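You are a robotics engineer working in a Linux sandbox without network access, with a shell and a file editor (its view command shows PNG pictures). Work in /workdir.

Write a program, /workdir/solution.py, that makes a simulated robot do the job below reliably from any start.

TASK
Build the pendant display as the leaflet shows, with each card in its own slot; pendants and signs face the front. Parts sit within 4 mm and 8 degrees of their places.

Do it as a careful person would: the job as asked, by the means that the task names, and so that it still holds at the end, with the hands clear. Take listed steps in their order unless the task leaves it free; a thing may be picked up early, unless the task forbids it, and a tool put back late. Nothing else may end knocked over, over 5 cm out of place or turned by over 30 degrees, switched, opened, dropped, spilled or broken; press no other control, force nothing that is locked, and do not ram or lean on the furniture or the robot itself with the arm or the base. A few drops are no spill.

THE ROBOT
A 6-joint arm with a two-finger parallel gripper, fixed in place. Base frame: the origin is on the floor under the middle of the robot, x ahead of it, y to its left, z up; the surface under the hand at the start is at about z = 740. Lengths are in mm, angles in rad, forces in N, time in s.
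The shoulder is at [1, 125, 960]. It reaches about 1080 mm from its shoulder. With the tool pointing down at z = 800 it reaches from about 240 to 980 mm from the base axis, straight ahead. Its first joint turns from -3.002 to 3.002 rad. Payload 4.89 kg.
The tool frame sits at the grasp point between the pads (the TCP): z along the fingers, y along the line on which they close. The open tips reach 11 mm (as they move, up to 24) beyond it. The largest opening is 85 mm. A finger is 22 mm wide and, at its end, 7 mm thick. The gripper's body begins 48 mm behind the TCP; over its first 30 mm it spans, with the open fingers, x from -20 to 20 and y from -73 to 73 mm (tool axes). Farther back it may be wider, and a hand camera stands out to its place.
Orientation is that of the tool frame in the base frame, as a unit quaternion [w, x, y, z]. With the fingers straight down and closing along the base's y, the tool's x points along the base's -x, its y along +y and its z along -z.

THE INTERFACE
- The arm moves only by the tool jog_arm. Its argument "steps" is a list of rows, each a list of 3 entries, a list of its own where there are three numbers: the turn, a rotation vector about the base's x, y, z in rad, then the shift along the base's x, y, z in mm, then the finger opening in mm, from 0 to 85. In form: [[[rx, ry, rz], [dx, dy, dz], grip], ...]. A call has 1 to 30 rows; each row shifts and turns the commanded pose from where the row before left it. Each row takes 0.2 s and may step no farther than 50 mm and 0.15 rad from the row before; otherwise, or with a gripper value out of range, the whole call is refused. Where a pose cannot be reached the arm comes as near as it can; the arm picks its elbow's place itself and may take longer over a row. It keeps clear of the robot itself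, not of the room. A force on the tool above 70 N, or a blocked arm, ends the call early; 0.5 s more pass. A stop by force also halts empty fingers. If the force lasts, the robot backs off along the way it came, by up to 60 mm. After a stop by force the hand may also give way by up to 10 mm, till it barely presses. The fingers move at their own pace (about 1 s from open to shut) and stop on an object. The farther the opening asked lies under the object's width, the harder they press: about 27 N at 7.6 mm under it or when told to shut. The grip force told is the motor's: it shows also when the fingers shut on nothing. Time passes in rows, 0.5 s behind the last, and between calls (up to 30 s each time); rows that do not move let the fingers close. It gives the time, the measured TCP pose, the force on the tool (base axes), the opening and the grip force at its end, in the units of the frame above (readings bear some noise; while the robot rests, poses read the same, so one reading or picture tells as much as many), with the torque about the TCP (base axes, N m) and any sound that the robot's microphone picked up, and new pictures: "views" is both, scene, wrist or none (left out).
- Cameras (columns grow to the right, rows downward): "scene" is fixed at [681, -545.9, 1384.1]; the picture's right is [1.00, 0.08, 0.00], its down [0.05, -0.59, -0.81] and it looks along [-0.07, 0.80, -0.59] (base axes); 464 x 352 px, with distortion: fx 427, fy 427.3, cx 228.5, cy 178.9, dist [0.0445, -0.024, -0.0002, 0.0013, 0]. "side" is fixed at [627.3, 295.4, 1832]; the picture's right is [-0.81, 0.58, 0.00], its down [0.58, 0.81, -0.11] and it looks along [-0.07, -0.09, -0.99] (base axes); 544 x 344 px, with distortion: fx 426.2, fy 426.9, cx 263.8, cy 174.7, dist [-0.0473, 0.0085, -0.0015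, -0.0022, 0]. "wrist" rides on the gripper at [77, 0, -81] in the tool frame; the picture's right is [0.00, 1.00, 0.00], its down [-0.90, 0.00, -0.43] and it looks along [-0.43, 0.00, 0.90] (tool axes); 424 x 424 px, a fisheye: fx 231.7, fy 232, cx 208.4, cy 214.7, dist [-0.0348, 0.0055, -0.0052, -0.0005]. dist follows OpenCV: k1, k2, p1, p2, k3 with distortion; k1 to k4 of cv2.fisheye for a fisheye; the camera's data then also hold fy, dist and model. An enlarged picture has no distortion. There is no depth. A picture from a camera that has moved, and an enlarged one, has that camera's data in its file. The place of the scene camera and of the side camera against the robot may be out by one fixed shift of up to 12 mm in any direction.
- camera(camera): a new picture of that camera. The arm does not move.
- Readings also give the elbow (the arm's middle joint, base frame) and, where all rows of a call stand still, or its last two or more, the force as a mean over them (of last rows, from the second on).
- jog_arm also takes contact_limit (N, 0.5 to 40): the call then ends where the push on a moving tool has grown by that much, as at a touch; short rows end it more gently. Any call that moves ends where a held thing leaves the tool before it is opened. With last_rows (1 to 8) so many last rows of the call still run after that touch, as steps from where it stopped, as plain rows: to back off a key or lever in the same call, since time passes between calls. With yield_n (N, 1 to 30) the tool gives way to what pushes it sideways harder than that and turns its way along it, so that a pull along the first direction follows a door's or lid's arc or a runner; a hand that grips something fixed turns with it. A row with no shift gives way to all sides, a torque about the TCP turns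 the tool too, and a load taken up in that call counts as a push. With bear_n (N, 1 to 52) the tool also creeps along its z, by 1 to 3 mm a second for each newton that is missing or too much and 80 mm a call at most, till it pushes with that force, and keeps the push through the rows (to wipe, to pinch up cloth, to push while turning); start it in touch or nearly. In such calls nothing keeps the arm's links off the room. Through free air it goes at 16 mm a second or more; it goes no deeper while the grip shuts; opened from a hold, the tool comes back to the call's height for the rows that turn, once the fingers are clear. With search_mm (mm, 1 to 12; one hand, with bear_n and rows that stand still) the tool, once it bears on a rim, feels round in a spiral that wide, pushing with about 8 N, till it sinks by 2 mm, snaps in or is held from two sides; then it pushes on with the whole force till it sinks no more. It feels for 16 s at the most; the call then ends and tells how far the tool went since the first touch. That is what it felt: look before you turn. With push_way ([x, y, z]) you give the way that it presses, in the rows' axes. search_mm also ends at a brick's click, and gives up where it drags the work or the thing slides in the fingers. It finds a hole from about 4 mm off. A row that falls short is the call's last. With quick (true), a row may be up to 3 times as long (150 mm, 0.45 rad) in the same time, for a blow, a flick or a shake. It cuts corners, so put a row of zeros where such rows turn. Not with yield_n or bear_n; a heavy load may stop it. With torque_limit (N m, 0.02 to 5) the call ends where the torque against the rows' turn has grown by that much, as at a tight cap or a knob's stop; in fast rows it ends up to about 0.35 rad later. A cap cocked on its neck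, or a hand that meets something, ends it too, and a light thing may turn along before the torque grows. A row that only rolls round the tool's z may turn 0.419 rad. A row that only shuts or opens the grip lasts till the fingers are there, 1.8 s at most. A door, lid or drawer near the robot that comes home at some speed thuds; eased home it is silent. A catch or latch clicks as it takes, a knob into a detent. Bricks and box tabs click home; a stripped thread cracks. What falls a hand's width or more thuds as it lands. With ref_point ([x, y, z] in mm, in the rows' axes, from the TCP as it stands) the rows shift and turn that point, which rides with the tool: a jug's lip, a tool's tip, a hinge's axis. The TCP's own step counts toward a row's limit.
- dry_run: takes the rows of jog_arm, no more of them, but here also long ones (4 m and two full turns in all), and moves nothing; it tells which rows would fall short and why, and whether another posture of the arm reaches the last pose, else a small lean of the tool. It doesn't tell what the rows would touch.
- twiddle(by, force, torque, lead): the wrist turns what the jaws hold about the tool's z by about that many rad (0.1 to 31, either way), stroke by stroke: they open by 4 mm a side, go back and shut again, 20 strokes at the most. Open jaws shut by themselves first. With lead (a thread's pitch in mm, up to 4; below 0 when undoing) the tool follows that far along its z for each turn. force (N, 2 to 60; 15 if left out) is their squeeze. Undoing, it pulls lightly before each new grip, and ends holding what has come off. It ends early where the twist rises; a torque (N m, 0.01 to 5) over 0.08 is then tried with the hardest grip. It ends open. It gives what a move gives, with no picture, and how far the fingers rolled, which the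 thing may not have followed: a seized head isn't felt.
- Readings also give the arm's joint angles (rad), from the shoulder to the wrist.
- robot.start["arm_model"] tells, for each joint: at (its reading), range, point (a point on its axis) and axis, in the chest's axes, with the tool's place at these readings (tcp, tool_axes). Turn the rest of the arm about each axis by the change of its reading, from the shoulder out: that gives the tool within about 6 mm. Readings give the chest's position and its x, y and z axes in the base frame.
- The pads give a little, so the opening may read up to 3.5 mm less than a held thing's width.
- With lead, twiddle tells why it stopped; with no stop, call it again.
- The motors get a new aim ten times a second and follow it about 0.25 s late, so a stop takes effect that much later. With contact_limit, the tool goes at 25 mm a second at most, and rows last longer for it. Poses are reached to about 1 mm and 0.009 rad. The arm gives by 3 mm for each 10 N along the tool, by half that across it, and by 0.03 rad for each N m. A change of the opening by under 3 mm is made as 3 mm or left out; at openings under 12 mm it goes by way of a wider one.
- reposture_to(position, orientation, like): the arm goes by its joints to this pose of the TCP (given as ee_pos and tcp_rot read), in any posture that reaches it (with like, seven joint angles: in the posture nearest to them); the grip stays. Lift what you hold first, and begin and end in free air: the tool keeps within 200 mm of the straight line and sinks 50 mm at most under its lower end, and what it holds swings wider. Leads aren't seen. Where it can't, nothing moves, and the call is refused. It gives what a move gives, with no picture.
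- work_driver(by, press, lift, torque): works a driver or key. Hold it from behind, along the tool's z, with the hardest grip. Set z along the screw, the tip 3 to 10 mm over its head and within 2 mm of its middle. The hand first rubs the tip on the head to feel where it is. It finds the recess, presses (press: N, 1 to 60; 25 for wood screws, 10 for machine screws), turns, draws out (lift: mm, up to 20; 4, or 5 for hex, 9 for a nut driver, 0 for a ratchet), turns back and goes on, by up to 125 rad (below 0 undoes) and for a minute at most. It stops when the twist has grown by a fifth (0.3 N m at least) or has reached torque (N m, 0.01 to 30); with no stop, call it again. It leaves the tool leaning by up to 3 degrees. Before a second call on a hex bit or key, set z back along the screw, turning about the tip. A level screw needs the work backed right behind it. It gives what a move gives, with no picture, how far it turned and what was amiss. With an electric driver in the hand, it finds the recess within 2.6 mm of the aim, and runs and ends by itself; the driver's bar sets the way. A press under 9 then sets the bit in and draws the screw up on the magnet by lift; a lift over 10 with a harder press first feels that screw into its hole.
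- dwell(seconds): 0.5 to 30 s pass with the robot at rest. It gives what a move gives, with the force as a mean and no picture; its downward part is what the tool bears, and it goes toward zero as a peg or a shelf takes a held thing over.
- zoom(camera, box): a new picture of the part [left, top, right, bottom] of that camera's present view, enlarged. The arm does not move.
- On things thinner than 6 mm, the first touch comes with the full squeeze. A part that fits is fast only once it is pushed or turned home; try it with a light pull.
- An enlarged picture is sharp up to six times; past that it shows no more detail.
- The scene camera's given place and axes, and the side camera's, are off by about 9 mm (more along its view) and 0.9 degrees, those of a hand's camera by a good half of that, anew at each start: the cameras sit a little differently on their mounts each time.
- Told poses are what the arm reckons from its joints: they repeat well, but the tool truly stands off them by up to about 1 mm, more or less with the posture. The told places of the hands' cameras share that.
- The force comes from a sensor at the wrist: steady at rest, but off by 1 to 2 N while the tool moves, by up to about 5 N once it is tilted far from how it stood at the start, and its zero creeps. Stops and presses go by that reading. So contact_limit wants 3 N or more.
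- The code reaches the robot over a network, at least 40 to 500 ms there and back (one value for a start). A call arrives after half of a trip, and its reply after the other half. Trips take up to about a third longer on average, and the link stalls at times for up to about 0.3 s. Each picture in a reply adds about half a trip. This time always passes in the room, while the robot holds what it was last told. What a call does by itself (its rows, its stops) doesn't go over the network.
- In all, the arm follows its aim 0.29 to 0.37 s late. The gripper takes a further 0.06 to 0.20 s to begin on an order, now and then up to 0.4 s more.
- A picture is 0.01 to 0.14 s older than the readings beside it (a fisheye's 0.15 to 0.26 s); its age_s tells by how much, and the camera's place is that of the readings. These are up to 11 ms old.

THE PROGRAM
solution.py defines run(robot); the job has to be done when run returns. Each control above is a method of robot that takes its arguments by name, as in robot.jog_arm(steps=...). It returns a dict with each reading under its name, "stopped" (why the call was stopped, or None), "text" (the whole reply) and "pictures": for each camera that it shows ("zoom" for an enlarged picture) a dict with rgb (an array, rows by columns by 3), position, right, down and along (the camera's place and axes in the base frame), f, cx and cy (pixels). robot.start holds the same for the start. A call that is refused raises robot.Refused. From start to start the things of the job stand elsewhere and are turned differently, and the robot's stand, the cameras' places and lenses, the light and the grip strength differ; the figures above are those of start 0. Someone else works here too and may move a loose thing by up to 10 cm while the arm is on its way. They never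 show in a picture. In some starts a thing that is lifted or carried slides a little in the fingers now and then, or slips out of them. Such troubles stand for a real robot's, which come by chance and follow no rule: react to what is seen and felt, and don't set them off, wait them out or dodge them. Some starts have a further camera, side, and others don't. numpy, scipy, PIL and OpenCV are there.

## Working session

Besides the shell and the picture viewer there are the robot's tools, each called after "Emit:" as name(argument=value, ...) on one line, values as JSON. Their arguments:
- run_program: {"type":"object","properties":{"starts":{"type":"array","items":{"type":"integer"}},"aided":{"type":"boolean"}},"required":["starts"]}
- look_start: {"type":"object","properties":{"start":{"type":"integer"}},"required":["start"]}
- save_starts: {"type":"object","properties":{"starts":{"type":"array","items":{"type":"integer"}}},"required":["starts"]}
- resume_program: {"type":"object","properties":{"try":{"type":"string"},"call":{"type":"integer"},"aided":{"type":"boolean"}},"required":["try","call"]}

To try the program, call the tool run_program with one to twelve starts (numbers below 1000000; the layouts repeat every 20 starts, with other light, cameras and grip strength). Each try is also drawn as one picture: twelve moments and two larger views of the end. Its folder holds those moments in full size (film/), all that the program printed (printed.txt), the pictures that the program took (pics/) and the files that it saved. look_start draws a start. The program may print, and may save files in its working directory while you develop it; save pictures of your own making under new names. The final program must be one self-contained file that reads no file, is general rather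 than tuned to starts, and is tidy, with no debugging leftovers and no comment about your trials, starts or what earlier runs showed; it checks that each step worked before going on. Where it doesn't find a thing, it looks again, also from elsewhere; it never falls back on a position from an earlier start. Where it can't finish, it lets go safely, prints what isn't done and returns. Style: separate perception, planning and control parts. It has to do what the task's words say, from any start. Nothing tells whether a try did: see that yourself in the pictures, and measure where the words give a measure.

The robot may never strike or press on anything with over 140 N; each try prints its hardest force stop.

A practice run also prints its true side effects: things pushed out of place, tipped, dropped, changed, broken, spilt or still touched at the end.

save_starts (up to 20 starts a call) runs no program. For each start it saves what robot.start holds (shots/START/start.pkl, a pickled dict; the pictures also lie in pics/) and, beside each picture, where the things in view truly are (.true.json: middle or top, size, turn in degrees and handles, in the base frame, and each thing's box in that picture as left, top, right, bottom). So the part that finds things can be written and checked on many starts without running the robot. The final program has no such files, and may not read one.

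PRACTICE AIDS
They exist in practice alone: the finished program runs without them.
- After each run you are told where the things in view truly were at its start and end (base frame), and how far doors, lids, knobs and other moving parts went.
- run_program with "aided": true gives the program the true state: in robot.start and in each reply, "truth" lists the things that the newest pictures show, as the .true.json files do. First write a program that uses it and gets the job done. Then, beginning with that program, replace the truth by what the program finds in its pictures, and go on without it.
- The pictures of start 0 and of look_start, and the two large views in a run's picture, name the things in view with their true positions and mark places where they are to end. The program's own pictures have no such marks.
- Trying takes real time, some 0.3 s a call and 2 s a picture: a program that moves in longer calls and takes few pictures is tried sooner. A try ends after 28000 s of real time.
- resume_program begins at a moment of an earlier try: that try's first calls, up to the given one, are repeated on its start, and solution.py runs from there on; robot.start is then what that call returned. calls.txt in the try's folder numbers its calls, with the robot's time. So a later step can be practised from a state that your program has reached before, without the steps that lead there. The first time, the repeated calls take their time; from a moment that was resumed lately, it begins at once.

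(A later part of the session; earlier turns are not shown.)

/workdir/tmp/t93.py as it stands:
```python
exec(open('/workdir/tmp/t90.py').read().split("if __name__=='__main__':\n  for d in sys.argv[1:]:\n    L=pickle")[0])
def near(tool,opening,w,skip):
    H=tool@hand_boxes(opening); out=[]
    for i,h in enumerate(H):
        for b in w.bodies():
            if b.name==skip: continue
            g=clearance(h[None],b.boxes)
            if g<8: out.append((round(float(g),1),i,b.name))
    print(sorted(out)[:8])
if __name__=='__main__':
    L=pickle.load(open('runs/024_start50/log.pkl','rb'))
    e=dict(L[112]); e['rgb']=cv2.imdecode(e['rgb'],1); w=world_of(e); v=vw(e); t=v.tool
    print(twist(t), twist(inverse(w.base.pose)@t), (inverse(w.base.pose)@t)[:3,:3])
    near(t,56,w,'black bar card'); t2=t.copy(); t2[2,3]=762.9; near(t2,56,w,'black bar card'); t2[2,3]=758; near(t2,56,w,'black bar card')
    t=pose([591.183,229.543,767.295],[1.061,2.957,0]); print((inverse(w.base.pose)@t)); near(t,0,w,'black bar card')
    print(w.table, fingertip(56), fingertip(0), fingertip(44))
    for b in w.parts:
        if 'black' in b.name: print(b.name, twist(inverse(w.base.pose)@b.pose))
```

```bash
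cd /workdir; cat src/45_grasps.py
```

```text
# ======================================================================
# Planning: how to grip a part, and by which moves it gets to its seat
# ======================================================================

SPARE = 12.0        # how much wider than a part the fingers open
HOVER = 45.0        # how far from a part the fingertips stop for a look
SKIM = 5.0          # how far a part is lifted while it is drawn from under something

Move = collections.namedtuple("Move", "cost part start way grip place")
Drag = collections.namedtuple("Drag", "cost part tool way")


class Grip:
    """One way to hold a part, as the tool's pose in the part's frame.

    The fingers come through the origin of face, along its z, close along its y and reach bite deep.
    """

    def __init__(self, shape, cost, face, width, bite, way, pitch):
        depth = bite - 11 * abs(np.sin(pitch))
        self.tool = face @ tool_pose((0, 0, -depth), way, pitch) @ shift(z=-fingertip(width))
        self.width, self.cost, self.standoff = width, cost, bite + HOVER
        self.by_edges, self.normal = bite < 4, face[:3, 2]
        self.regular = face[2, 2] > 0.9 and abs(pitch) < 25 * DEG
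        self.gap = clearance(self.tool @ hand_boxes(width + SPARE), shape.boxes)


def holds_of(shape):
    """Where the fingers can close on a part: cost, face, width and bite."""
    def face(quarter, x):
        frame = shift(*shape.middle) @ spin(x=quarter * np.pi / 2) @ shift(x, 0, shape.half[2 - quarter % 2])
        return frame, 2 * shape.half[1 + quarter % 2]

    def upright_strip(x, z, width):
        return [(shift(x, 0, z) @ spin(z=turn) @ spin(y=np.pi / 2) @ shift(z=shape.half[1]), width)
                for turn in (np.pi / 2, -np.pi / 2)]

    if shape is SIDE:
        return ([(0, *face(0, 20), 86), (4, *face(0, 54), 40), (4, *face(2, 20), 25)]
                + [(0, *strip, 11) for place in ((54, 105, 16), (54, 90, 16), (36, 62, 52)) for strip in upright_strip(*place)])
    if shape is RAIL:
        return [(abs(x) / 40 + (13 - bite) / 2, *face(quarter, x), bite) for quarter in range(4)
                for x in (0, -30, 30, -60, 60, -90, 90, -122, 122) for bite in (13, 9, 5)]
    edge = 2 * shape.half[1] - 0.8
    if shape is CARD:
        flanks = [(2 + (z < 50), shift(22 * x, 0, z) @ spin(y=x * np.pi / 2), 2, 12) for x in (-1, 1) for z in (51, 11)]
        return ([(0, *face(0, 0), 12), (3, *face(2, 0), 12)] + flanks
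                + [(abs(z - 34) / 20, *strip, edge) for z in (48, 34, 14) for strip in upright_strip(0, z, 44)]
                + [(2, frame @ spin(z=np.pi / 2), 62, edge) for frame, _ in upright_strip(0, 31, 44)])
    places, bites = ((0, -25, 25, -60, 60, -100, 100), (16,)) if shape is HEADER else ((0, -15, 15, -30, 30), (8, 12))
    return [(abs(x) / 20 + (quarter % 2 == 0) * (bite - bites[0]) / 4, *face(quarter, x), bite)
            for quarter in range(4) for x in places for bite in ((edge,) if quarter % 2 else bites)]


@functools.cache
def grips_of(shape):
    pitches = (0, 10, 20, 30) if shape is RAIL else (0, 10, 20, 30, 45, 60)
    grips = [Grip(shape, cost + (2 if shape is SIDE and way else 0), face, width, bite, way, pitch * DEG)
             for cost, face, width, bite in holds_of(shape) for way in (0, np.pi)
             for pitch in sorted({sign * pitch for pitch in pitches for sign in (1, -1)})]
    return [grip for grip in grips if grip.gap > 0.5]


def tipped(places, shape, axis, angle, cost=0.0):
    """The ways to let a part go on one of its edges along that axis, raised by angle, so that it tips into a place."""
    ways = []
    for place, side in itertools.product(places, (-1, 1)):
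        along, corners = side * place.frame[:3, axis], apply(place.frame, shape.corners)
        hinge = shift(*corners[np.argmax(corners @ (np.cross(UP, along) - UP))])
        short = inverse(place.frame) @ hinge @ spin(*-angle * along) @ inverse(hinge) @ place.frame
        ways.append(Place(place.board, place.frame, short=short, cost=place.cost + cost))
    return ways


def staging_places(world, part, shunned):
    """Where, off the shunned boxes, a part can be set down on its way to its seat: from upright to lying flat."""
    shape, tray = part.shape, world.tray
    others = np.array([*boxes_of(world.bodies([part, *world.boards])), *shunned])
    sideways = 50 if shape is RAIL else 80
    lanes = [(tray, x, y) for x in (0, -sideways, sideways) for y in (-80, -25, 0, 26, 52, 78, 104)]
    lanes += [(world.base, x, 0) for x in (0, -50, 50) if shape is SIDE]
    long_slot = [(tray, x, LONG_SLOT_Y) for x in (0, -45, 45, -85, 85)]

    def places(sites, turns, depth=0.0):
        found = []
        for (board, x, y), turn, eighth in itertools.product(sites, turns, range(0, 8, 4 if depth else 1)):
            frame = level((x, y, BOARD - depth), eighth * np.pi / 4) @ stood(shape, turn)
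            gap = clearance(board.pose @ frame @ shape.boxes, others)
            beyond = np.abs(apply(frame, shape.corners)[:, :2]).max(0) - board.shape.half[:2] + 4
            if gap > 6 and beyond[1] < 0 and beyond[0] < 45 * (shape is RAIL):
                inset = (board.shape.half[:2] - np.abs((x, y))).min()
                cost = 60 / gap + 2 * (beyond[0] > 0) + (0 if depth else (70 / inset) ** 2)
                found.append(Place(board, frame, depth, cost=cost))
        return found

    upright, on_faces = [np.eye(4)], [spin(x=np.pi / 2), spin(x=-np.pi / 2)]
    lying = places(lanes, on_faces)
    if shape is SIDE:
        return [places(lanes, upright), lying]
    if shape is RAIL:
        standing = places(lanes, upright)
        return [standing + tipped(standing, shape, 0, 38 * DEG), lying + tipped(lying, shape, 0, 26 * DEG),
                places(lanes, [spin(x=np.pi)])]
    lying += [way for axis in (0, 2)[:1 + (shape is CARD)] for way in tipped(lying, shape, axis, 50 * DEG, 10)]
    if shape is CARD:
        return [places([(world.rack, *slot) for slot in RACK_SLOTS], upright, SOCKET), lying]
    on_ends = [spin(y=np.pi / 2), spin(y=-np.pi / 2)]
    return [places(long_slot, upright, SOCKET), places(long_slot, on_ends, SOCKET), lying]


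def way_out(part, bodies):
    """The shortest level shift after which a part can be lifted past these bodies; None if there is none."""
    def gap(shifts, ignored=()):
        obstacles = boxes_of([body for body in bodies if body.shape not in ignored])
        return sweep_clearance([shift(*way) for way in shifts], part.boxes, obstacles)

    bodies = [body for body in bodies if body.middle[2] > part.middle[2] or clearance(body.boxes, part.boxes) > -1]
    lift = np.arange(SKIM, 160, 8)[:, None] * UP
    if gap(lift, (BASE, TRAY, RACK)) > -2.5:
        return np.zeros(3)
    for length in (15, 30, 45, 60, 80):
        ways = [spin(z=turn * 30 * DEG)[:3, 0] * length for turn in range(12)]
        ways = [way for way in ways if gap(np.linspace(0, 1, 8)[:, None] * way + SKIM * UP) > -1 and gap(way + lift) > 5]
        if ways:
            return max(ways, key=lambda way: gap(way + lift))
    return None


class MovePlanner:
    """Plans the moves of one part. Its layers of places begin with the seat; each next one is a move farther off.

    Without a seat, any place will do. grudges holds extra costs for grips and places that have failed.
    """

    def __init__(self, chain, world, part, seat, grudges, shunned):
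        self.chain, self.world, self.part, self.seat = chain, world, part, seat
        self.grudges, self.shunned = grudges, shunned
        self.grips, self.obstacles = grips_of(part.shape), world.obstacles([part])
        self.ceiling = world.ceiling([part]) + 20
        self.rooms, self.onward = {}, {}

    def staging(self):
        return staging_places(self.world, self.part, self.shunned)

    def layer(self, number):
        if number == 0:
            return [self.seat] if self.seat else []
        return self.staging[number - 1] if number <= len(self.staging) else []

    def room(self, frame, grip, way=np.zeros(3)):
        """The hand's least gap while it comes to a part in that pose and takes it out that way; below zero if it can't."""
        key = frame.tobytes(), grip, way.tobytes()
        if key not in self.rooms:
            tool = shift(z=2.5 * grip.by_edges) @ frame @ grip.tool
            back, out = tool @ shift(z=-grip.standoff), shift(*way + SKIM * UP) @ tool
            rise = max(self.ceiling - self.part.at(frame).corners[:, 2].min(), HOVER)
            coming = [tool] + line(tool, back, 15) + line(back, shift(z=rise) @ back, 25)
            going = line(shift(z=SKIM) @ tool, out, 12) + line(out, shift(z=rise) @ out, 12)
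            gap = min(sweep_clearance(coming, hand_boxes(grip.width + SPARE), self.obstacles),
                      sweep_clearance([tool] + going, hand_boxes(grip.width), self.obstacles))
            for reach in (tool, tool @ shift(z=-HOVER), shift(z=min(rise, 100)) @ out):
                joints = self.chain.posture(reach) if gap > 0 else None
                gap = -1 if joints is None else min(gap, clearance(self.chain.wrist_boxes(joints), self.obstacles))
            self.rooms[key] = gap
        return self.rooms[key]

    def strains(self, frame, steepest):
        """For each grip, the cost of how far the tool leans, and how low the camera is, at a part in that pose."""
        tools = frame @ np.array([grip.tool for grip in self.grips])
        leans = np.arccos(np.clip(-tools[:, 2, 2], -1, 1))
        lowness = np.maximum(self.world.table + 60 - (tools @ CAMERA_IN_TOOL)[:, 2, 3], 0)
        return np.where(leans < steepest, leans / (12 * DEG) + (leans / (20 * DEG)) ** 2 + lowness / 5, np.inf)

    def can_take(self, frame):
        """Whether the part could be gripped and taken out if it were in that pose."""
        way = way_out(self.part.at(frame), self.world.bodies([self.part]))
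        return way is not None and any(self.room(frame, grip, way) > 2 for grip, strain
                                       in zip(self.grips, self.strains(frame, Place.steepest)) if strain < np.inf)

    def leads_on(self, place, number):
        if place not in self.onward:
            self.onward[place] = (number == 0 or not self.seat
                                  or any(self.move(place.pose, nearer, hasty=True) for nearer in range(number)))
        return self.onward[place]

    def move(self, start, number, hasty=False):
        """The cheapest move, or if hasty any, from a pose to a place of that layer from which the way goes on."""
        places, way = self.layer(number), way_out(self.part.at(start), self.world.bodies([self.part]))
        if not places or way is None:
            return None
        goals = [place.handover for place in places]
        costs = np.array([self.strains(goal, place.steepest) + place.cost + self.grudges[place.frame.tobytes()]
                          + 0.1 * np.linalg.norm(step_between(start, goal)[3:]) for place, goal in zip(places, goals)])
        costs += self.strains(start, Place.steepest) + [grip.cost + self.grudges[grip] for grip in self.grips]
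        best = None
        for row, column in zip(*np.unravel_index(np.argsort(costs, None, kind="stable"), costs.shape)):
            cost, place, grip = costs[row, column], places[row], self.grips[column]
            if cost >= (best.cost if best else np.inf) or best and hasty:
                break
            gap = min(grip.gap + 2, self.room(start, grip, way))
            if gap >= 0.5 and self.onward.get(place, True):
                gap = min(gap, self.room(goals[row], grip))
                cost += 2 * max(3 - gap, 0)
                if gap >= 0.5 and (not best or cost < best.cost) and self.leads_on(place, number):
                    best = Move(cost, self.part, start, way, grip, place)
        return best


def plan_move(chain, world, parts, seat, grudges, shunned=()):
    """The first move on the shortest way by which one of these parts gets to a seat, or None."""
    starts = []
    for part in parts:
        planner = MovePlanner(chain, world, part, seat, grudges, shunned)
        starts.append((planner, world.plumb(part)))
        if part.shape is RAIL:
            starts.append((planner, part.turned(spin(z=np.pi))))
    for number in range(4):
        moves = [move for move in (planner.move(start, number) for planner, start in starts) if move]
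        if moves:
            return min(moves, key=lambda move: move.cost)
    return None


def plan_clearing(chain, world, part, grudges):
    """A move that takes away the nearest of the things that keep the hand from a part, its load first; or None."""
    shaft = np.concatenate([shift(z=height) @ part.boxes for height in (0, 30, 60, 90)])
    gaps = {other: clearance(other.boxes, shaft) for other in world.bodies([part]) if other in world.parts}
    near = sorted((other for other in gaps if gaps[other] < 40),
                  key=lambda other: gaps[other] + 3 * len(world.load(other)) + 40 * (other.shape is SIDE))
    free = dict.fromkeys(top for other in near for top in [other] + world.load(other) if not world.load(top))
    moves = (plan_move(chain, world, [top], None, grudges, [shift(*part.middle) @ box(70, 70, 70)]) for top in free)
    return next(filter(None, moves), None)


def pressing(part, point, direction, pitch):
    """The tool's pose in which the shut fingertips touch a part, with their lowest edge over a point on it."""
    tool = tool_pose(point, direction, pitch)
    tool = tool @ shift(x=9 * np.sign(np.round(tool[2, 0], 3)), z=-fingertip(0))
    while clearance(tool @ finger_boxes(0), part.boxes) < -2:
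        tool = shift(z=2) @ tool
    return tool


def drag_ways(chain, world, part, directions):
    """Level shifts of a part, best to where it can be gripped, else towards the open: cost, direction's number, shift."""
    def gap(shifts):
        return sweep_clearance([shift(*way) for way in shifts], part.boxes, planner.obstacles)

    def openness(way):
        return gap([way + height * UP for height in (25, 50, 75)])

    planner = MovePlanner(chain, world, part, None, None, ())
    snug = min(gap([3 * UP]), 0) - 1
    for (number, direction), length in itertools.product(enumerate(directions), (14, 30, 55, 80, 110)):
        way = spin(z=direction)[:3, 0] * length
        if gap([way * share + 3 * UP for share in np.linspace(0.15, 1, 7)]) >= snug:
            end, beyond = (part.at(shift(*share * way) @ part.pose) for share in (1, 1 + 4 / length))
            falls = bool(world.board_under(part)) and not world.board_under(beyond)
            rest = world.laid_down(end) if falls or part.shape in PLATES else end.pose
            gain, settles = openness(way) - openness(0), clearance(rest @ part.shape.boxes, planner.obstacles) > -3
            cost = length / 20 - gain / 2 + 8 * falls + 4 * (length < 20)
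            if settles and planner.can_take(rest):
                yield cost, number, way
            elif gain > 4 and not falls:
                yield cost + 40, number, way
            elif gain > -2 and length > 20 and part.shape in PLATES:
                yield cost + 80, number, way


def plan_drag(chain, world, part, grudges):
    """How shut fingertips, pressed on a part that can't be gripped, best draw it into the open; or None."""
    obstacles, hand, half = world.obstacles([part]), hand_boxes(0), part.shape.half
    top = np.abs(part.pose[2, :3]).argmax()
    normal = part.pose[:3, top] * np.sign(part.pose[2, top])
    along = max({0, 1, 2} - {top}, key=lambda axis: half[axis])
    points = [part.middle + normal * half[top] + part.pose[:3, along] * half[along] * share
              for share in (0, -0.4, 0.4, -0.75, 0.75)]
    points = [point for point in points if rays_hit(point, point - 2 * normal[None], part.boxes)[0]]
    directions = bearing(part.pose[:3, along]) + np.arange(8) * np.pi / 4
    touches = []
    for (rank, point), direction, pitch in itertools.product(enumerate(points), directions, range(-60, 61, 15)):
        tool = pressing(part, point, direction, pitch * DEG)
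        if sweep_clearance(way_off(tool), hand, obstacles) > 0.5:
            room = clearance(tool @ hand[len(finger_boxes(0)):], obstacles)
            touches.append((rank + abs(pitch) / 10 + max(15 - room, 0), tool))
    ways = drag_ways(chain, world, part, directions) if touches else ()
    drags = [(Drag(cost + more + grudges["drag", number], part, tool, way), number)
             for cost, number, way in ways for more, tool in touches]
    for drag, number in sorted(drags, key=lambda pair: pair[0].cost):
        end = shift(*drag.way) @ drag.tool
        if sweep_clearance(line(drag.tool, end, 10) + way_off(end), hand, obstacles) > 0.5:
            postures = [chain.posture(frame) for tool in (drag.tool, end) for frame in (tool, way_off(tool)[-1])]
            if all(joints is not None and clearance(chain.wrist_boxes(joints), obstacles) > 5 for joints in postures):
                grudges.update({("drag", number): 5, "drags": 1})
                return drag
    return None


def drawn_back(tool):
    """The poses through which the fingertips leave what they press on: a little up, then back along the fingers."""
    raised = shift(z=8) @ tool
    return [raised] + line(raised, raised @ shift(z=-HOVER), 15)


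def way_off(tool):
    """The poses from pressing on something up into the open."""
    poses = [tool] + drawn_back(tool)
    return poses + line(poses[-1], shift(z=100) @ poses[-1], 25)
```

```bash
cd /workdir; cat src/10_geometry.py src/20_models.py; 
```

```text
"""Builds the pendant display as its leaflet shows.

The hand camera is calibrated on the display's base, and models of the parts are fitted to the edges in
its pictures. Each part is located just before it is gripped, measured again in the hand together with its
seat, lowered under a force limit and checked once it has been let go.

Parts: geometry, models, perception, planning, control, and the job that ties them together.
"""

import collections
import functools
import itertools

import cv2
import numpy as np
from scipy.optimize import least_squares, linear_sum_assignment
from scipy.spatial.transform import Rotation

# ======================================================================
# Geometry (mm, rad; poses are 4 x 4 matrices)
# ======================================================================

DEG = np.pi / 180
UP = np.array([0.0, 0.0, 1.0])
CORNERS = np.array(list(itertools.product((-1.0, 1.0), repeat=3)))


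def pose(position=(0, 0, 0), turn=(0, 0, 0)):
    """The pose with this position and this rotation vector."""
    result = np.eye(4)
    result[:3, :3] = cv2.Rodrigues(np.array(turn, float))[0]
    result[:3, 3] = position
    return result


def shift(x=0.0, y=0.0, z=0.0):
    return pose((x, y, z))


def spin(x=0.0, y=0.0, z=0.0):
    return pose(turn=(x, y, z))


def turn_of(matrix):
    return Rotation.from_matrix(matrix[:3, :3]).as_rotvec()


def twist(frame):
    """Position and rotation vector of a pose, as six numbers."""
    return np.r_[frame[:3, 3], turn_of(frame)]


def inverse(frame):
    return np.linalg.inv(frame)


def apply(frame, points):
    return np.asarray(points, float) @ frame[:3, :3].T + frame[:3, 3]


def unit(vectors):
    return vectors / (np.linalg.norm(vectors, axis=-1, keepdims=True) + 1e-12)


def wrap(angle):
    return (angle + np.pi) % (2 * np.pi) - np.pi


def heading(frame):
    """The direction of a pose's x axis, seen from above."""
    return bearing(frame[:3, 0])


def bearing(vector):
    return np.arctan2(vector[1], vector[0])


def level(position, direction):
    return pose(position, (0, 0, direction))


def step_between(a, b):
    """Shift and turn, in the room's axes, that lead from one pose to another."""
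    return np.r_[b[:3, 3] - a[:3, 3], turn_of(b[:3, :3] @ a[:3, :3].T)]


def stepped(frame, step):
    result = spin(*step[3:]) @ frame
    result[:3, 3] = frame[:3, 3] + step[:3]
    return result


def box(x, y, z):
    """A box as the map from the cube [-1, 1]^3; each side is a range, or a number for plus and minus that."""
    low, high = np.array([(-r, r) if np.isscalar(r) else sorted(r) for r in (x, y, z)], float).T
    return shift(*(low + high) / 2) @ np.diag(np.r_[(high - low) / 2, 1])


def bar(a, b, width, radius):
    """A box round the line between two points of the y-z plane."""
    way = np.subtract(b, a)
    return pose((0, *a), (np.arctan2(way[1], way[0]), 0, 0)) @ box(width, (0, np.hypot(*way)), radius)


def corners_of(boxes):
    return np.einsum("nij,kj->nki", boxes[:, :3, :3], CORNERS) + boxes[:, None, :3, 3]


def rays_hit(origin, ends, boxes, skin=0.2):
    """Which straight lines from origin to ends pass through one of the boxes, deeper than its skin."""
    back = np.linalg.inv(boxes)
    limits = 1 - skin / np.linalg.norm(boxes[:, :3, :3], axis=1)
    start = back[:, :3, :3] @ origin + back[:, :3, 3]
    way = np.einsum("nij,pj->pni", back[:, :3, :3], ends - origin) + 1e-12
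    first, second = (-limits - start) / way, (limits - start) / way
    enter, leave = np.minimum(first, second).max(2), np.maximum(first, second).min(2)
    return ((enter < leave) & (leave > 0) & (enter < 1)).any(1)


def clearance(first, second, enough=40.0):
    """The least gap between two sets of boxes by separating axes, up to enough; below zero they overlap."""
    spans = [np.abs(boxes[:, :3, :3]).sum(2) for boxes in (first, second)]
    apart = np.abs(first[:, None, :3, 3] - second[None, :, :3, 3]) - spans[0][:, None] - spans[1][None]
    i, j = np.nonzero(apart.max(2) < enough)
    if not len(i):
        return enough
    a, b = first[i, :3, :3].transpose(0, 2, 1), second[j, :3, :3].transpose(0, 2, 1)
    crossed = np.cross(unit(a)[:, :, None], unit(b)[:, None]).reshape(-1, 9, 3)
    axes = unit(np.concatenate([a, b, crossed + 1e-7], 1))
    gaps = np.abs(np.einsum("nki,ni->nk", axes, first[i, :3, 3] - second[j, :3, 3]))
    gaps -= np.abs(axes @ np.concatenate([a, b], 1).transpose(0, 2, 1)).sum(2)
    return min(gaps.max(1).min(), enough)


# ======================================================================
# Models. A part's origin is the middle of its underside, x runs along
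# its long side, y towards its back and z up.
# ======================================================================

def loop(corners):
    corners = [np.array(c, float) for c in corners]
    return list(zip(corners, corners[1:] + corners[:1]))


def rim(x, y, z, at=(0, 0)):
    """The outline of a level rectangle with these half sizes."""
    return loop([(at[0] + a * x, at[1] + b * y, z) for a, b in ((-1, -1), (1, -1), (1, 1), (-1, 1))])


def circle(radius, at, corners=10):
    return [(at[0] + radius * np.cos(a), at[1] + radius * np.sin(a)) for a in np.arange(corners) * 2 * np.pi / corners]


def plate(outline, half):
    """The edges of an upright plate with this outline in x and z."""
    faces = [edge for y in (-half, half) for edge in loop([(x, y, z) for x, z in outline])]
    return faces + [((x, -half, z), (x, half, z)) for x, z in outline]


def rounded_plate(x, half, height, radius):
    """The edges of an upright rectangular plate with rounded corners."""
    cut = 0.3 * radius
    right = [(x - radius, 0), (x - cut, cut), (x, radius), (x, height - radius), (x - cut, height - cut),
             (x - radius, height)]
    outline = right + [(-a, b) for a, b in reversed(right)]
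    return plate(outline, half)[:24] + [((a, -half, b), (a, half, b)) for a, b in outline[1::3]]


def spots(xs, ys, z):
    return np.array([(x, y, z) for x in np.atleast_1d(xs) for y in np.atleast_1d(ys)], float)


def face_spots(xs, heights, y):
    return spots(xs, heights, y)[:, [0, 2, 1]]


class Shape:
    """A part's solid boxes, and the points along its edges that pictures are searched for.

    rods are round bars, seen by their flanks; sunk edges lie in a recess of the top;
    marks are spots on the lettering, which tells the part's front and top from its other faces.
    """

    def __init__(self, boxes, edges, spacing, rods=(), sunk=(), marks=None):
        self.boxes, self.marks = np.array(boxes), marks
        self.corners = corners_of(self.boxes).reshape(-1, 3)
        self.low, self.high = self.corners.min(0), self.corners.max(0)
        self.middle, self.half = (self.low + self.high) / 2, (self.high - self.low) / 2
        lines = [(a, b, 0.0, 0.0) for a, b in edges]
        lines += [(a, b, side * radius, 0.0) for a, b, radius in rods for side in (-1, 1)]
        lines += [(a, b, 0.0, BOARD - a[2]) for a, b in sunk]
        rows = []
        for a, b, radius, depth in lines:
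            a, b = np.array(a, float), np.array(b, float)
            length = np.linalg.norm(b - a)
            count = max(round(length / spacing), min(round(length / 1.2), 3), 1)
            rows += [np.r_[a + (b - a) * (i + 0.5) / count, (b - a) / length, radius, depth] for i in range(count)]
        rows = np.array(rows).reshape(-1, 8)
        self.points, self.tangents, self.radii, self.depths = rows[:, :3], rows[:, 3:6], rows[:, 6], rows[:, 7]


def figure(y, *outlines):
    """Outlines in x and z that stand out this far from the middle of a card."""
    return Shape(CARD.boxes, [edge for outline in outlines for edge in loop([(x, y, z) for x, z in outline])], 2.5)


TABLE_HEIGHT = 740.0                                    # roughly; it is measured at each start
BOARD = 18.0                                            # thickness of base, tray, rack and rails
GROOVE, NAME_SLOT, SOCKET = 10.0, 10.0, 14.0             # depths: for the sides, the nameplate, all other slots
GROOVE_X, GROOVE_Y, NAME_SLOT_Y = 130.0, 15.0, -68.0
STEPS = ((-46.0, 24.0), (-10.0, 46.0), (26.0, 68.0))    # a side's pegs: place along it, height of the step
PEG = 12.5
FORK_X, FORK_FLOOR, FORK_TOP = 54.0, 110.0, 132.0
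NOTCH = 8.0                                             # the header's notches sit astride the forks' floors
SLOT_X = (-90.0, -30.0, 30.0, 90.0)
RACK_SLOTS = [(x, y) for y in (-62.0, -10.0, 42.0, 94.0) for x in (-72.0, 0.0, 72.0)]
TRAY_SLOTS, LONG_SLOT_Y = ((-76.0, -52.0), (76.0, -52.0)), -103.0

BASE = Shape([box(145, 85, (0, BOARD))],
             rim(145, 85, BOARD) + rim(145, 85, 0) + rim(51.55, 2.2, BOARD, (0, NAME_SLOT_Y))[1::2], 5,
             sunk=[e for x in (-GROOVE_X, GROOVE_X) for e in rim(6.3, 62.3, BOARD - 1.3, (x, GROOVE_Y))]
             + rim(50.3, 1.8, BOARD - 1.3, (0, NAME_SLOT_Y)))
SIDE = Shape([box(62, 6, (0, 24)), box((-26, 62), 6, (0, 46)), box((10, 62), 6, (0, 68)), box((46, 62), 6, (0, 110)),
              box((46, 51.7), 6, (0, 132)), box((56.3, 62), 6, (0, 132))],
             plate([(-62, 0), (-62, 24), (-26, 24), (-26, 46), (10, 46), (10, 68), (46, 68), (46, 132), (50.4, 132),
                    (51.7, 130.5), (51.7, 110), (56.3, 110), (56.3, 130.5), (57.6, 132), (62, 132), (62, 0)], 6), 3,
             rods=[((x, 0, z + 1), (x, 0, z + 9), 2.5) for x, z in STEPS])
RAIL_SLOTS = [edge for x in SLOT_X for edge in rim(22.3, 1.4, BOARD - 1.6, (x, 0))]
RAIL = Shape([box(140, 12, (0, BOARD))],
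             plate([(-140, 0), (-140, BOARD), (140, BOARD), (140, 0)], 12)
             + [e for x in (-120, 120) for e in loop([(x, -12, 0), (x, -12, BOARD), (x, 12, BOARD), (x, 12, 0)])]
             + [e for x in (-GROOVE_X, GROOVE_X) for e in loop([(*p, BOARD) for p in circle(3.2, (x, 0))])], 4,
             sunk=RAIL_SLOTS)
SLOTS = Shape(RAIL.boxes, (), 4, sunk=RAIL_SLOTS)
HEADER = Shape([box(142, 2, (0, 58))], rounded_plate(142, 2, 58, 3), 4, marks=face_spots(np.arange(-90, 90, 3), 41, -2))
NAMEPLATE = Shape([box(50, 1.5, (0, 32))], plate([(-50, 0), (-50, 32), (50, 32), (50, 0)], 1.5), 2.5,
                  marks=face_spots(np.linspace(-32, 32, 15), (22.5, 26.5, 30), -1.5))
CARD = Shape([box(22, 1, (0, 62))], rounded_plate(22, 1, 62, 2.5), 3)
PENDANTS = {"ring": figure(-2.6, circle(13, (0, 33), 18), circle(8, (0, 33), 14)),
            "round": figure(-4.1, circle(13, (0, 33), 18), circle(11, (0, 33), 16)),
            "diamond": figure(-2.8, [(0, 48), (12, 33), (0, 18), (-12, 33)]),
            "bar": figure(-2.3, [(-5, 47.5), (5, 47.5), (5, 18.5), (-5, 18.5)])}
BAIL = figure(-2.5, circle(2.6, (0, 48.7), 20))
TRAY = Shape([box(155, 122, (0, BOARD))], rim(155, 122, BOARD) + rim(155, 122, 0), 6,
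             sunk=[e for slot in TRAY_SLOTS for e in rim(62.3, 6.3, BOARD - 1.3, slot)]
             + rim(142.5, 2.3, BOARD - 1.3, (0, LONG_SLOT_Y)))
RACK = Shape([box(110, 132, (0, BOARD))], rim(110, 132, BOARD) + rim(110, 132, 0), 5,
             sunk=[e for slot in RACK_SLOTS for e in rim(22.3, 1.4, BOARD - 1.6, slot)])
LEAFLET = Shape([box(213, (0, 60), (0, 304))], loop([(-213, 0, 0), (213, 0, 0), (213, 0, 304), (-213, 0, 304)]), 8)
PLATES = (CARD, NAMEPLATE, HEADER)
LEAFLET_LEAN = spin(x=-31 * DEG)
FLIPS = [spin(*np.pi * axis) for axis in np.eye(4)[:, :3]]  # the turns that leave a box's outline as it is

CAMERA_IN_TOOL = pose((77, 0, -82), (0, -25.4 * DEG, 0)) @ spin(z=np.pi / 2)
POINTING_DOWN = spin(y=np.pi)


def fingertip(opening):
    """How far the fingertips reach beyond the tool's origin."""
    return np.sqrt(57.5 ** 2 - (opening / 2 - 5.5) ** 2) - 33.2


def finger_boxes(opening):
    """Both fingers with their linkages, in the tool's frame."""
    half, tip = opening / 2, fingertip(opening)
    crank = 0.8 * (1 - opening / 85) - 0.12
    pivot, knuckle = (half + 7.7, tip - 44.5), (half + 27, tip - 50.5)
    elbow = (33 + 32 * np.cos(crank), -84 + 32 * np.sin(crank))
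    finger = np.array([box(11, (half, half + 7), (tip - 38, tip)),
                       box(11, (half + 6, half + 12), (tip - 38, tip - 11)),
                       bar((half + 7, tip - 42), (half + 29, tip - 49), 11, 5.5),
                       bar(np.add(knuckle, (-2, 3)), np.add(elbow, (2, -3)), 13, 6.5),
                       bar(np.add(pivot, (0, 5)), (13, -78), 19.5, 6.5),
                       bar(elbow, (30, -84), 13, 8)])
    return np.concatenate([finger, spin(z=np.pi) @ finger])


def hand_boxes(opening):
    """The whole hand with its camera, in the tool's frame."""
    return np.concatenate([finger_boxes(opening), [box(20, 32, (-78, -48)), box(40, 44, (-150, -76)),
                                                   box((30, 120), 22, (-125, -70)), box((-66, -30), 30, (-150, -88)),
                                                   box(48, 48, (-300, -140))]])


class Body:
    """A thing in the room, with its pose as far as it is known; likely is a pose that tells its way round."""

    def __init__(self, name, shape, frame=None):
        self.name, self.shape, self.pose, self.likely = name, shape, frame, frame

    @property
    def boxes(self):
        return self.pose @ self.shape.boxes

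    @property
    def corners(self):
        return apply(self.pose, self.shape.corners)

    @property
    def middle(self):
        return apply(self.pose, self.shape.middle)

    def at(self, frame):
        return Body(self.name, self.shape, frame)

    def turned(self, turn):
        """Its pose after a turn about its own middle."""
        return self.pose @ shift(*self.shape.middle) @ turn @ shift(*-self.shape.middle)

    @property
    def slope(self):
        """How far its front and back are from lying level."""
        return np.arccos(min(abs(self.pose[2, 1]), 1))

    @property
    def flattened(self):
        """Its pose after the least turn about its middle that lays its front and back level."""
        axis = unit(np.cross(self.pose[:3, 1], UP)) * np.copysign(1, self.pose[2, 1])
        return self.turned(spin(*self.slope * axis @ self.pose[:3, :3]))

    def distance_to(self, frame):
        """How far the corner that is farthest from its place in that pose would have to go."""
        return np.linalg.norm(self.corners - apply(frame, self.shape.corners), axis=1).max()


def stood(shape, turn):
    """The pose of a part that is turned like this, with its middle over the origin and its lowest point there."""
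    frame = turn @ shift(*-shape.middle)
    return shift(z=-apply(frame, shape.corners)[:, 2].min()) @ frame


def joined(bodies, origin):
    """Bodies that move as one, about this origin."""
    shape = Shape(inverse(origin) @ boxes_of(bodies), (), 1)
    frames = [inverse(origin) @ body.pose for body in bodies]
    shape.middle = np.zeros(3)
    shape.points = np.concatenate([apply(frame, b.shape.points) for frame, b in zip(frames, bodies)])
    shape.tangents = np.concatenate([b.shape.tangents @ frame[:3, :3].T for frame, b in zip(frames, bodies)])
    shape.radii = np.concatenate([body.shape.radii for body in bodies])
    shape.depths = np.concatenate([body.shape.depths for body in bodies])
    return Body(bodies[0].name, shape, origin)


def boxes_of(bodies):
    return np.concatenate([body.boxes for body in bodies])
```

```bash
cd /workdir; cat src/25_leaflet.py; tail -30 runs/027_start104/printed.txt; ls runs/027_start104
```

```text
# ======================================================================
# The leaflet: which part goes where, in the order of its steps
# ======================================================================

CARD_ROWS = (("top", "black", ("ring", "diamond", "round", "bar")),
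             ("middle", "teal", ("bar", "ring", "diamond", "round")),
             ("bottom", "white", ("round", "bar", "ring", "diamond")))


class Place:
    """Where a part can be set down: its pose on a board, and how deep it engages there.

    Where the hand can't take the part all the way, short leads from there to the pose in which it is let go.
    """

    steepest = 66 * DEG     # how far the tool may lean
    spare = 12.0            # how much wider than the part the fingers open
    carriers = ()           # the seats whose parts carry this one

    def __init__(self, board, frame, depth=0.0, short=np.eye(4), cost=0.0):
        self.board, self.frame, self.depth, self.short, self.cost = board, frame, depth, short, cost
        self.leeway = min(0.54 * depth, depth - 3.3)    # a part that stops no higher than this is in

    @property
    def pose(self):
        return self.board.pose @ self.frame

    @property
    def handover(self):
        return self.pose @ self.short

    @property
    def way(self):
        """The line along which the part comes down."""
        return UP


class Seat(Place):
    """A part's place in the display, where other seats' parts may carry it.

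    Where the hand has no room to set it upright, the part goes in leaning forward and only part of the way.
    """

    def __init__(self, name, kind, base, frame, depth, carriers=(), lean=0.0):
        engaged = min(depth, 5.5) if lean else depth
        super().__init__(base, frame, engaged, shift(z=depth - engaged + 2) @ spin(x=lean) @ shift(z=-2))
        self.name, self.kind, self.carriers, self.part = name, kind, carriers, None
        self.steepest = (50 if kind.endswith("card") else 25) * DEG

    @property
    def pose(self):
        """Where the part belongs, going by how its carriers truly stand."""
        frames = [seat.part.pose @ inverse(seat.frame) for seat in self.carriers] or [self.board.pose]
        left, right = apply(frames[0] @ self.frame, (-GROOVE_X, 0, 0)), apply(frames[-1] @ self.frame, (GROOVE_X, 0, 0))
        middle = np.r_[(left + right)[:2] / 2, (self.board.pose @ self.frame)[2, 3]]
        return level(middle, bearing(right - left))

    @property
    def way(self):
        return self.handover[:3, 2]

    @property
    def ready(self):
        """Whether the seat is empty and its carriers are in place."""
        return not self.part and all(seat.part for seat in self.carriers)

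    def takes(self, part):
        """Notes whether a part, as it has been seen, sits in this seat, and tells so. A rail may lie either way round."""
        goal = part.at(self.pose)
        if part.shape is RAIL and part.pose[:3, 0] @ goal.pose[:3, 0] < 0:
            part.pose = part.turned(spin(z=np.pi))
        near = np.linalg.norm(part.middle - goal.middle) < (3.8 if part.shape in PLATES else 2.8)
        straight = np.linalg.norm(step_between(part.pose, goal.pose)[3:]) < (10 if part.shape in PLATES else 1.5) * DEG
        even = abs(part.pose[2, 0]) * part.shape.half[0] < 1.5
        self.part = part if part.name == self.kind and near and straight and even else None
        if self.part:
            play = 0.7 * (part.shape is RAIL)
            part.pose = goal.pose @ shift(np.clip((inverse(goal.pose) @ part.pose)[0, 3], -play, play))
        return self.part is part


def leaflet_seats(base):
    foot = BOARD - GROOVE
    sides = [Seat(name + " side", "side", base, level((x, GROOVE_Y, foot), np.pi / 2), GROOVE)
             for name, x in (("left", -GROOVE_X), ("right", GROOVE_X))]
    for side in sides:      # a side whose low end catches on the rim tips in the fingers, so it is aimed away from that
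        side.short = shift(x=0.5)
    rails = {name: Seat(name + " rail", "rail", base, shift(0, GROOVE_Y + y, foot + z), PEG, sides)
             for name, (y, z) in zip(("bottom", "middle", "top"), STEPS)}
    cards = [Seat(f"{colour} {pendant} card", f"{colour} {pendant} card", base,
                  rails[row].frame @ shift(x, 0, BOARD - SOCKET), SOCKET, [rails[row]])
             for row, colour, pendants in CARD_ROWS for x, pendant in zip(SLOT_X, pendants)]
    header = Seat("header", "header", base, shift(0, GROOVE_Y + FORK_X, foot + FORK_FLOOR - NOTCH),
                  FORK_TOP - FORK_FLOOR + NOTCH, sides)
    header.leeway = NOTCH - 4.5
    nameplate = Seat("nameplate", "nameplate", base, shift(0, NAME_SLOT_Y, BOARD - NAME_SLOT), NAME_SLOT, lean=9 * DEG)
    nameplate.spare = 7.0
    return sides + list(rails.values()) + cards + [header, nameplate]


class World:
    """What stands where, as last seen. A thing that has not been found has no pose."""

    def __init__(self):
        self.table = TABLE_HEIGHT
        self.base, self.tray, self.rack = self.boards = Body("base", BASE), Body("tray", TRAY), Body("rack", RACK)
        self.leaflet = Body("leaflet", LEAFLET)
        self.parts = []
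        self.seats = leaflet_seats(self.base)

    def forget(self):
        self.parts = []
        for body in self.bodies():
            body.pose = None

    @property
    def built(self):
        return [seat.part for seat in self.seats if seat.part]

    @property
    def loose(self):
        return [part for part in self.parts if part.pose is not None and part not in self.built]

    def bodies(self, without=()):
        return [b for b in [*self.boards, self.leaflet, *self.parts] if b.pose is not None and b not in without]

    def board_under(self, part):
        """The board that a part's middle is over, if any."""
        for board in self.boards:
            if (np.abs(apply(inverse(board.pose), part.middle)[:2]) < board.shape.half[:2]).all():
                return board
        return None

    def sunk(self, part):
        """How far a part reaches below the top of the table or the board that its middle is over."""
        return self.table + BOARD * bool(self.board_under(part)) - part.corners[:, 2].min()

    def laid_down(self, part):
        """The pose of a part that has come to rest on the table or a board; a plate falls flat."""
        frame = part.flattened if part.shape in PLATES else part.pose
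        return shift(z=self.sunk(part.at(frame))) @ frame

    def holder(self, part):
        """The board on which a part stands, if it is a plate on edge."""
        return self.board_under(part) if part.shape in PLATES and part.slope > 72 * DEG else None

    def in_slot(self, part):
        """Whether a part stands in a slot of a board or a rail."""
        slotted = [body for body in self.bodies([part]) if body in self.boards or body.shape is RAIL]
        return part.shape is not RAIL and part.slope > 60 * DEG and clearance(part.boxes, boxes_of(slotted)) < -3.5

    def plumb(self, part):
        """The pose that a part takes when the fingers close on it: a plate that leans in a slot is set straight."""
        lean = (10 if self.in_slot(part) else 4) * DEG
        if part.shape not in PLATES or part.pose[2, 2] < np.cos(lean) or abs(part.pose[2, 0]) > 0.02:
            return part.pose
        return level(apply(part.pose, (0, 0, SOCKET / 2)), heading(part.pose)) @ shift(z=-SOCKET / 2)

    def unwedging(self, part):
        """The turn about its higher foot that frees a card which is cocked in a slot; None if it is not."""
        along, _, up = part.pose[2, :3]
        if part.shape is not CARD or not 0.04 < abs(along) < 0.5 * abs(up) or not self.in_slot(part):
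            return None
        foot = part.pose @ shift(*CARD.middle + CARD.half * np.sign([along, 0, -up]))
        return foot @ spin(y=np.arctan(along / up)) @ inverse(foot)

    def riders(self, board, without=()):
        return [part for part in self.bodies(without) if part in self.parts and self.board_under(part) is board]

    def slot_of(self, part):
        """The place of a card that stands in the rack, or of the header in the tray, whichever way round; else None."""
        board, slots = {CARD: (self.rack, RACK_SLOTS), HEADER: (self.tray, [(0, LONG_SLOT_Y)])}.get(part.shape, (None, []))
        places = [Place(board, shift(*slot, BOARD - SOCKET) @ stood(part.shape, flip)) for slot in slots for flip in FLIPS]
        return next((place for place in places if part.distance_to(place.pose) < 11), None)

    def put(self, part, frame, clearly):
        """Notes where a loose part has been seen: maybe in a slot of the rack or, if clearly so, in its seat."""
        seen = part.at(frame)
        if part.shape in PLATES and seen.slope < 3 * DEG:
            seen.pose = seen.flattened
        slot, sunk = self.slot_of(seen), self.sunk(seen)
        amiss = 0 < sunk < (3 if seen.slope > 60 * DEG else 5)
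        part.pose = part.likely = slot.pose if slot else shift(z=sunk * amiss) @ seen.pose
        any(seat.takes(part) for seat in self.seats if clearly and seat.ready and seat.kind == part.name)

    def unseat(self, part):
        for seat in self.seats:
            seat.part = None if seat.part is part else seat.part

    def orphans(self):
        """Empties the seats whose carriers are gone, and gives the parts that were in them."""
        parts = []
        for seat in self.seats:
            if seat.part and not all(carrier.part for carrier in seat.carriers):
                parts.append(seat.part)
                seat.part = None
        return parts

    def load(self, part):
        """The parts that this one carries, at first or second hand, in the order in which they were put on."""
        parts = [part]
        for seat in self.seats:
            if seat.part and any(carrier.part in parts for carrier in seat.carriers):
                parts.append(seat.part)
        return parts[1:]

    def in_the_way(self, part):
        """Whether a loose part lies where the display is built."""
        return clearance(part.boxes, self.base.pose @ box(145, 85, (BOARD + 8, 200))[None]) < 0

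    def ceiling(self, without=()):
        return max(body.corners[:, 2].max() for body in self.bodies([self.leaflet, *without]))

    def obstacles(self, without=(), floor=0.0):
        """The boxes of all things, and one for everything up to floor above the table."""
        slab = box(3000, 3000, (self.table - 100, self.table + floor))
        return np.concatenate([slab[None]] + [body.boxes for body in self.bodies(without)])
top rail: the rail is not where it was.
black diamond card: the part slipped out of the fingers.
The black diamond card has to wait: what carries it is not in place.
top rail: the part slipped out of the fingers.
black diamond card: the part slipped out of the fingers.
black bar card: the part slipped out of the fingers.
header: the fingers met something at the header.
The header has to wait: there is no room to grip the header.
top rail: the rail is not between the fingers.
The top rail has to wait: what carries it is not in place.
The left side has to wait: it can't be found.
The right side has to wait: it can't be found.
nameplate: there is no free way for the arm.
The nameplate has to wait: it can't be found.
The left side has to wait: it can't be found.
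The right side has to wait: it can't be found.
The nameplate has to wait: it can't be found.
The left side has to wait: it can't be found.
The right side has to wait: it can't be found.
The nameplate has to wait: it can't be found.
Not in place: left side, right side, bottom rail, middle rail, top rail, black ring card, 
calls.txt
film
film.png
log.pkl
notes.txt
pics
printed.txt
solution.py
```

```bash
cd /workdir; grep -n "^\[139[0-9]\|^\[140[0-9]\|^\[141[0-9]" runs/027_start104/notes.txt | cut -c1-260 | head -40; sed -n 1395,1414p runs/027_start104/calls.txt | cut -c1-250; cat dev/hooks.py; cat tmp/t94.py
```

```text
1046:[1391|475] STOP stopped in row 21: the force on the tool changed by as muc [-0.8 -0.8  1.5]
1047:[1391|475] down (0, 0) True [-0.071 -0.764  0.23  -0.003  0.003 -0.006] 0.0 [-0.8 -0.8  1.5]
1048:[1398|477] tray 0.82 [ 0.724  0.822  0.093  0.    -0.    -0.003]
1049:[1398|477] examine header [(0.77)] [ 2.774 -8.129  0.33   0.032 -0.003 -0.033]
1050:[1398|477] orient -0.123 0.01 [ 1. -0.  0.]
1051:[1398|477] orient 0.0 -0.03 [-1.  0.  0.]
1052:[1398|477] orient -0.123 -0.01 [-1. -0. -0.]
1053:[1398|477] orient 0.0 0.03 [ 1.  0. -0.]
1054:[1398|477] FAILED header there is no room to grip the header
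1055:[1398|477] MOVE top rail rail 2.5 Seat [ 0. 41. 76.  0.  0.  0.] [90.     0.    28.931  0.     3.142  0.   ] 24.0 0.0
1056:[1402|478] pick rail [-0.679  1.721  0.235  0.     0.     0.001]
1057:[1405|479] pick rail [ 0.159 -0.171  0.242  0.     0.     0.   ]
1058:[1407|479] grip 0.0 [-0.6  1.   0.2]
1059:[1407|479] TROUBLE the rail is not between the fingers
1060:[1409|479] examine rail [0.0] [-0.  0.  0. -0. -0. -0.]
1061:[1409|479] base 0.0 [-0.  0.  0. -0.  0.  0.]
1062:[1409|479] rival [0.0, 0.0]
1063:[1409|479] SEATED left side 0.0 [ 0. -0.  0.  0.  0.  0.]
1064:[1409|479] examine side [(0.0)] [ 0. -0.  0.  0.  0.  0.]
1065:[1409|479] examine rail [0.0] [ 0.  0.  0. -0.  0.  0.]
1066:[1409|479] examine rail [0.0] [ 0.  0.  0. -0.  0. -0.]
1067:[1409|479] base 0.0 [-0.  0.  0. -0.  0.  0.]
1068:[1409|479] examine teal bar card [0.0] [ 0.  0.  0. -0.  0.  0.]
1069:[1409|479] base 0.0 [-0.  0.  0. -0.  0.  0.]
1070:[1409|479] examine teal ring card [0.0] [ 0. -0.  0. -0.  0.  0.]
1071:[1409|479] base 0.0 [-0.  0.  0. -0.  0.  0.]
1072:[1409|479] examine teal diamond card [0.0] [0. 0. 0. 0. 0. 0.]
1073:[1409|479] base 0.0 [-0.  0.  0. -0.  0.  0.]
1074:[1409|479] examine white round card [0.0] [ 0. -0.  0. -0. -0.  0.]
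1075:[1409|479] base 0.0 [-0.  0.  0. -0.  0.  0.]
1076:[1409|479] examine white bar card [0.0] [ 0.  0.  0.  0. -0. -0.]
1077:[1409|479] base 0.0 [-0.  0.  0. -0.  0.  0.]
1078:[1409|479] examine white ring card [0.0] [ 0.  0. -0. -0.  0.  0.]
1079:[1409|479] base 0.0 [-0.  0.  0. -0.  0.  0.]
1080:[1409|479] examine white diamond card [0.0] [-0.  0.  0. -0.  0.  0.]
1081:[1409|479] base 0.0 [-0.  0.  0. -0.  0.  0.]
1082:[1409|479] rival [0.0, 0.0]
1083:[1409|479] SEATED right side 0.0 [-0.  0.  0.  0.  0.  0.]
1084:[1409|479] examine side [(0.0)] [-0.  0.  0.  0.  0.  0.]
1085:[1409|479] FAILED top rail what carries it is not in place
1395 3866.6 s jog_arm
1396 3866.7 s zoom
1397 3867.7 s jog_arm
1398 3867.8 s zoom
1399 3873.0 s jog_arm
1400 3874.0 s jog_arm
1401 3880.9 s jog_arm
1402 3881.0 s zoom
1403 3888.0 s jog_arm
1404 3891.1 s jog_arm
1405 3891.2 s zoom
1406 3892.2 s jog_arm
1407 3894.4 s jog_arm
1408 3895.9 s jog_arm
1409 3898.4 s jog_arm
1410 3930.2 s jog_arm
1411 3932.8 s jog_arm
1412 3963.9 s jog_arm


# ---------------------------------------------------------------- dev hooks
import pickle, traceback
np.set_printoptions(precision=3, suppress=True, linewidth=200)
NOTES, LOG, CALLS = [], [], [0]
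ORDER = lambda seats: seats


def note(*a):
    NOTES.append("[%d|%d] " % (CALLS[0], len(LOG) - 1) + " ".join(str(x) for x in a).replace("np.float64", "").replace("np.float32", ""))


_run, _Builder = run, Builder


class Spy:
    def __init__(self, robot):
        self.robot, self.start, self.Refused, self.builder, self.last = robot, robot.start, robot.Refused, None, {}

    def __getattr__(self, name):
        def call(**k):
            r = getattr(self.robot, name)(**k)
            CALLS[0] += 1
            for p in r["pictures"].values():
                b = self.builder
                bodies = [(x.name, [n for n, s in globals().items() if s is x.shape][0], x.pose.copy()) for x in b.world.bodies()]
                LOG.append(dict(p, rgb=cv2.imencode(".png", p["rgb"])[1], call=CALLS[0], mount=b.pilot.mount, opening=b.pilot.opening,
                                bodies=bodies, held=b.pilot.held.name if b.pilot.held else None, grasp=b.pilot.grasp, truth=r.get("truth")))
            return r
        return call


def run(robot):
    spy = Spy(robot)
    global Builder

    class Builder(_Builder):
        def __init__(self, robot):
            super().__init__(robot)
            spy.builder = self
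    try:
        _run(spy)
    except BaseException as e:
        note("CRASH", traceback.format_exc()[-900:])
        print("CRASH", repr(e))
    open("notes.txt", "w").write("\n".join(NOTES) + "\n")
    pickle.dump(LOG, open("log.pkl", "wb"))


import builtins
def print(*a):
    if not str(a[0]).endswith(": x."):
        builtins.print(*[str(x)[:90] for x in a])
exec(open('/workdir/tmp/t93.py').read().split("if __name__=='__main__':\n    L=pickle")[0])
def note(*a): pass
def state(d,i,name):
    L=pickle.load(open(d+'/log.pkl','rb')); w=world_of(L[i]); p=[p for p in w.parts if p.name==name][0]
    keep=p.pose; p.pose=None; seated(w); p.pose=keep
    chain=Chain(pickle.load(open('shots/%d/start.pkl'%(int(d.split('start')[1])%20),'rb')))
    return w,p,chain,[s for s in w.seats if s.kind==name and not s.part][0]
if __name__=='__main__':
  for d,i,name in (('runs/024_start50',130,'black bar card'),('runs/024_start52',194,'nameplate')):
    w,p,chain,seat=state(d,i,name); print(name,twist(inverse(w.base.pose)@p.pose),p.pose[2,:3],p.corners[:,2].min()-w.table,clearance(p.boxes,w.base.boxes),'in_slot',w.in_slot(p))
    G=collections.Counter(); t=time.time(); m=plan_move(chain,w,[p],seat,G); print('move',m and m.cost,time.time()-t)
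    print('way_out',way_out(p,w.bodies([p])))
    t=time.time(); g=plan_drag(chain,w,p,G); print('drag',g and (g.cost,g.way),time.time()-t)
    half=p.shape.half; top=np.abs(p.pose[2,:3]).argmax(); along=max({0,1,2}-{top},key=lambda a:half[a]); print(top,along)
    directions=bearing(p.pose[:3,along])+np.arange(8)*np.pi/4
    print([(round(c,1),n,np.linalg.norm(x).round()) for c,n,x in drag_ways(chain,w,p,directions)])
```

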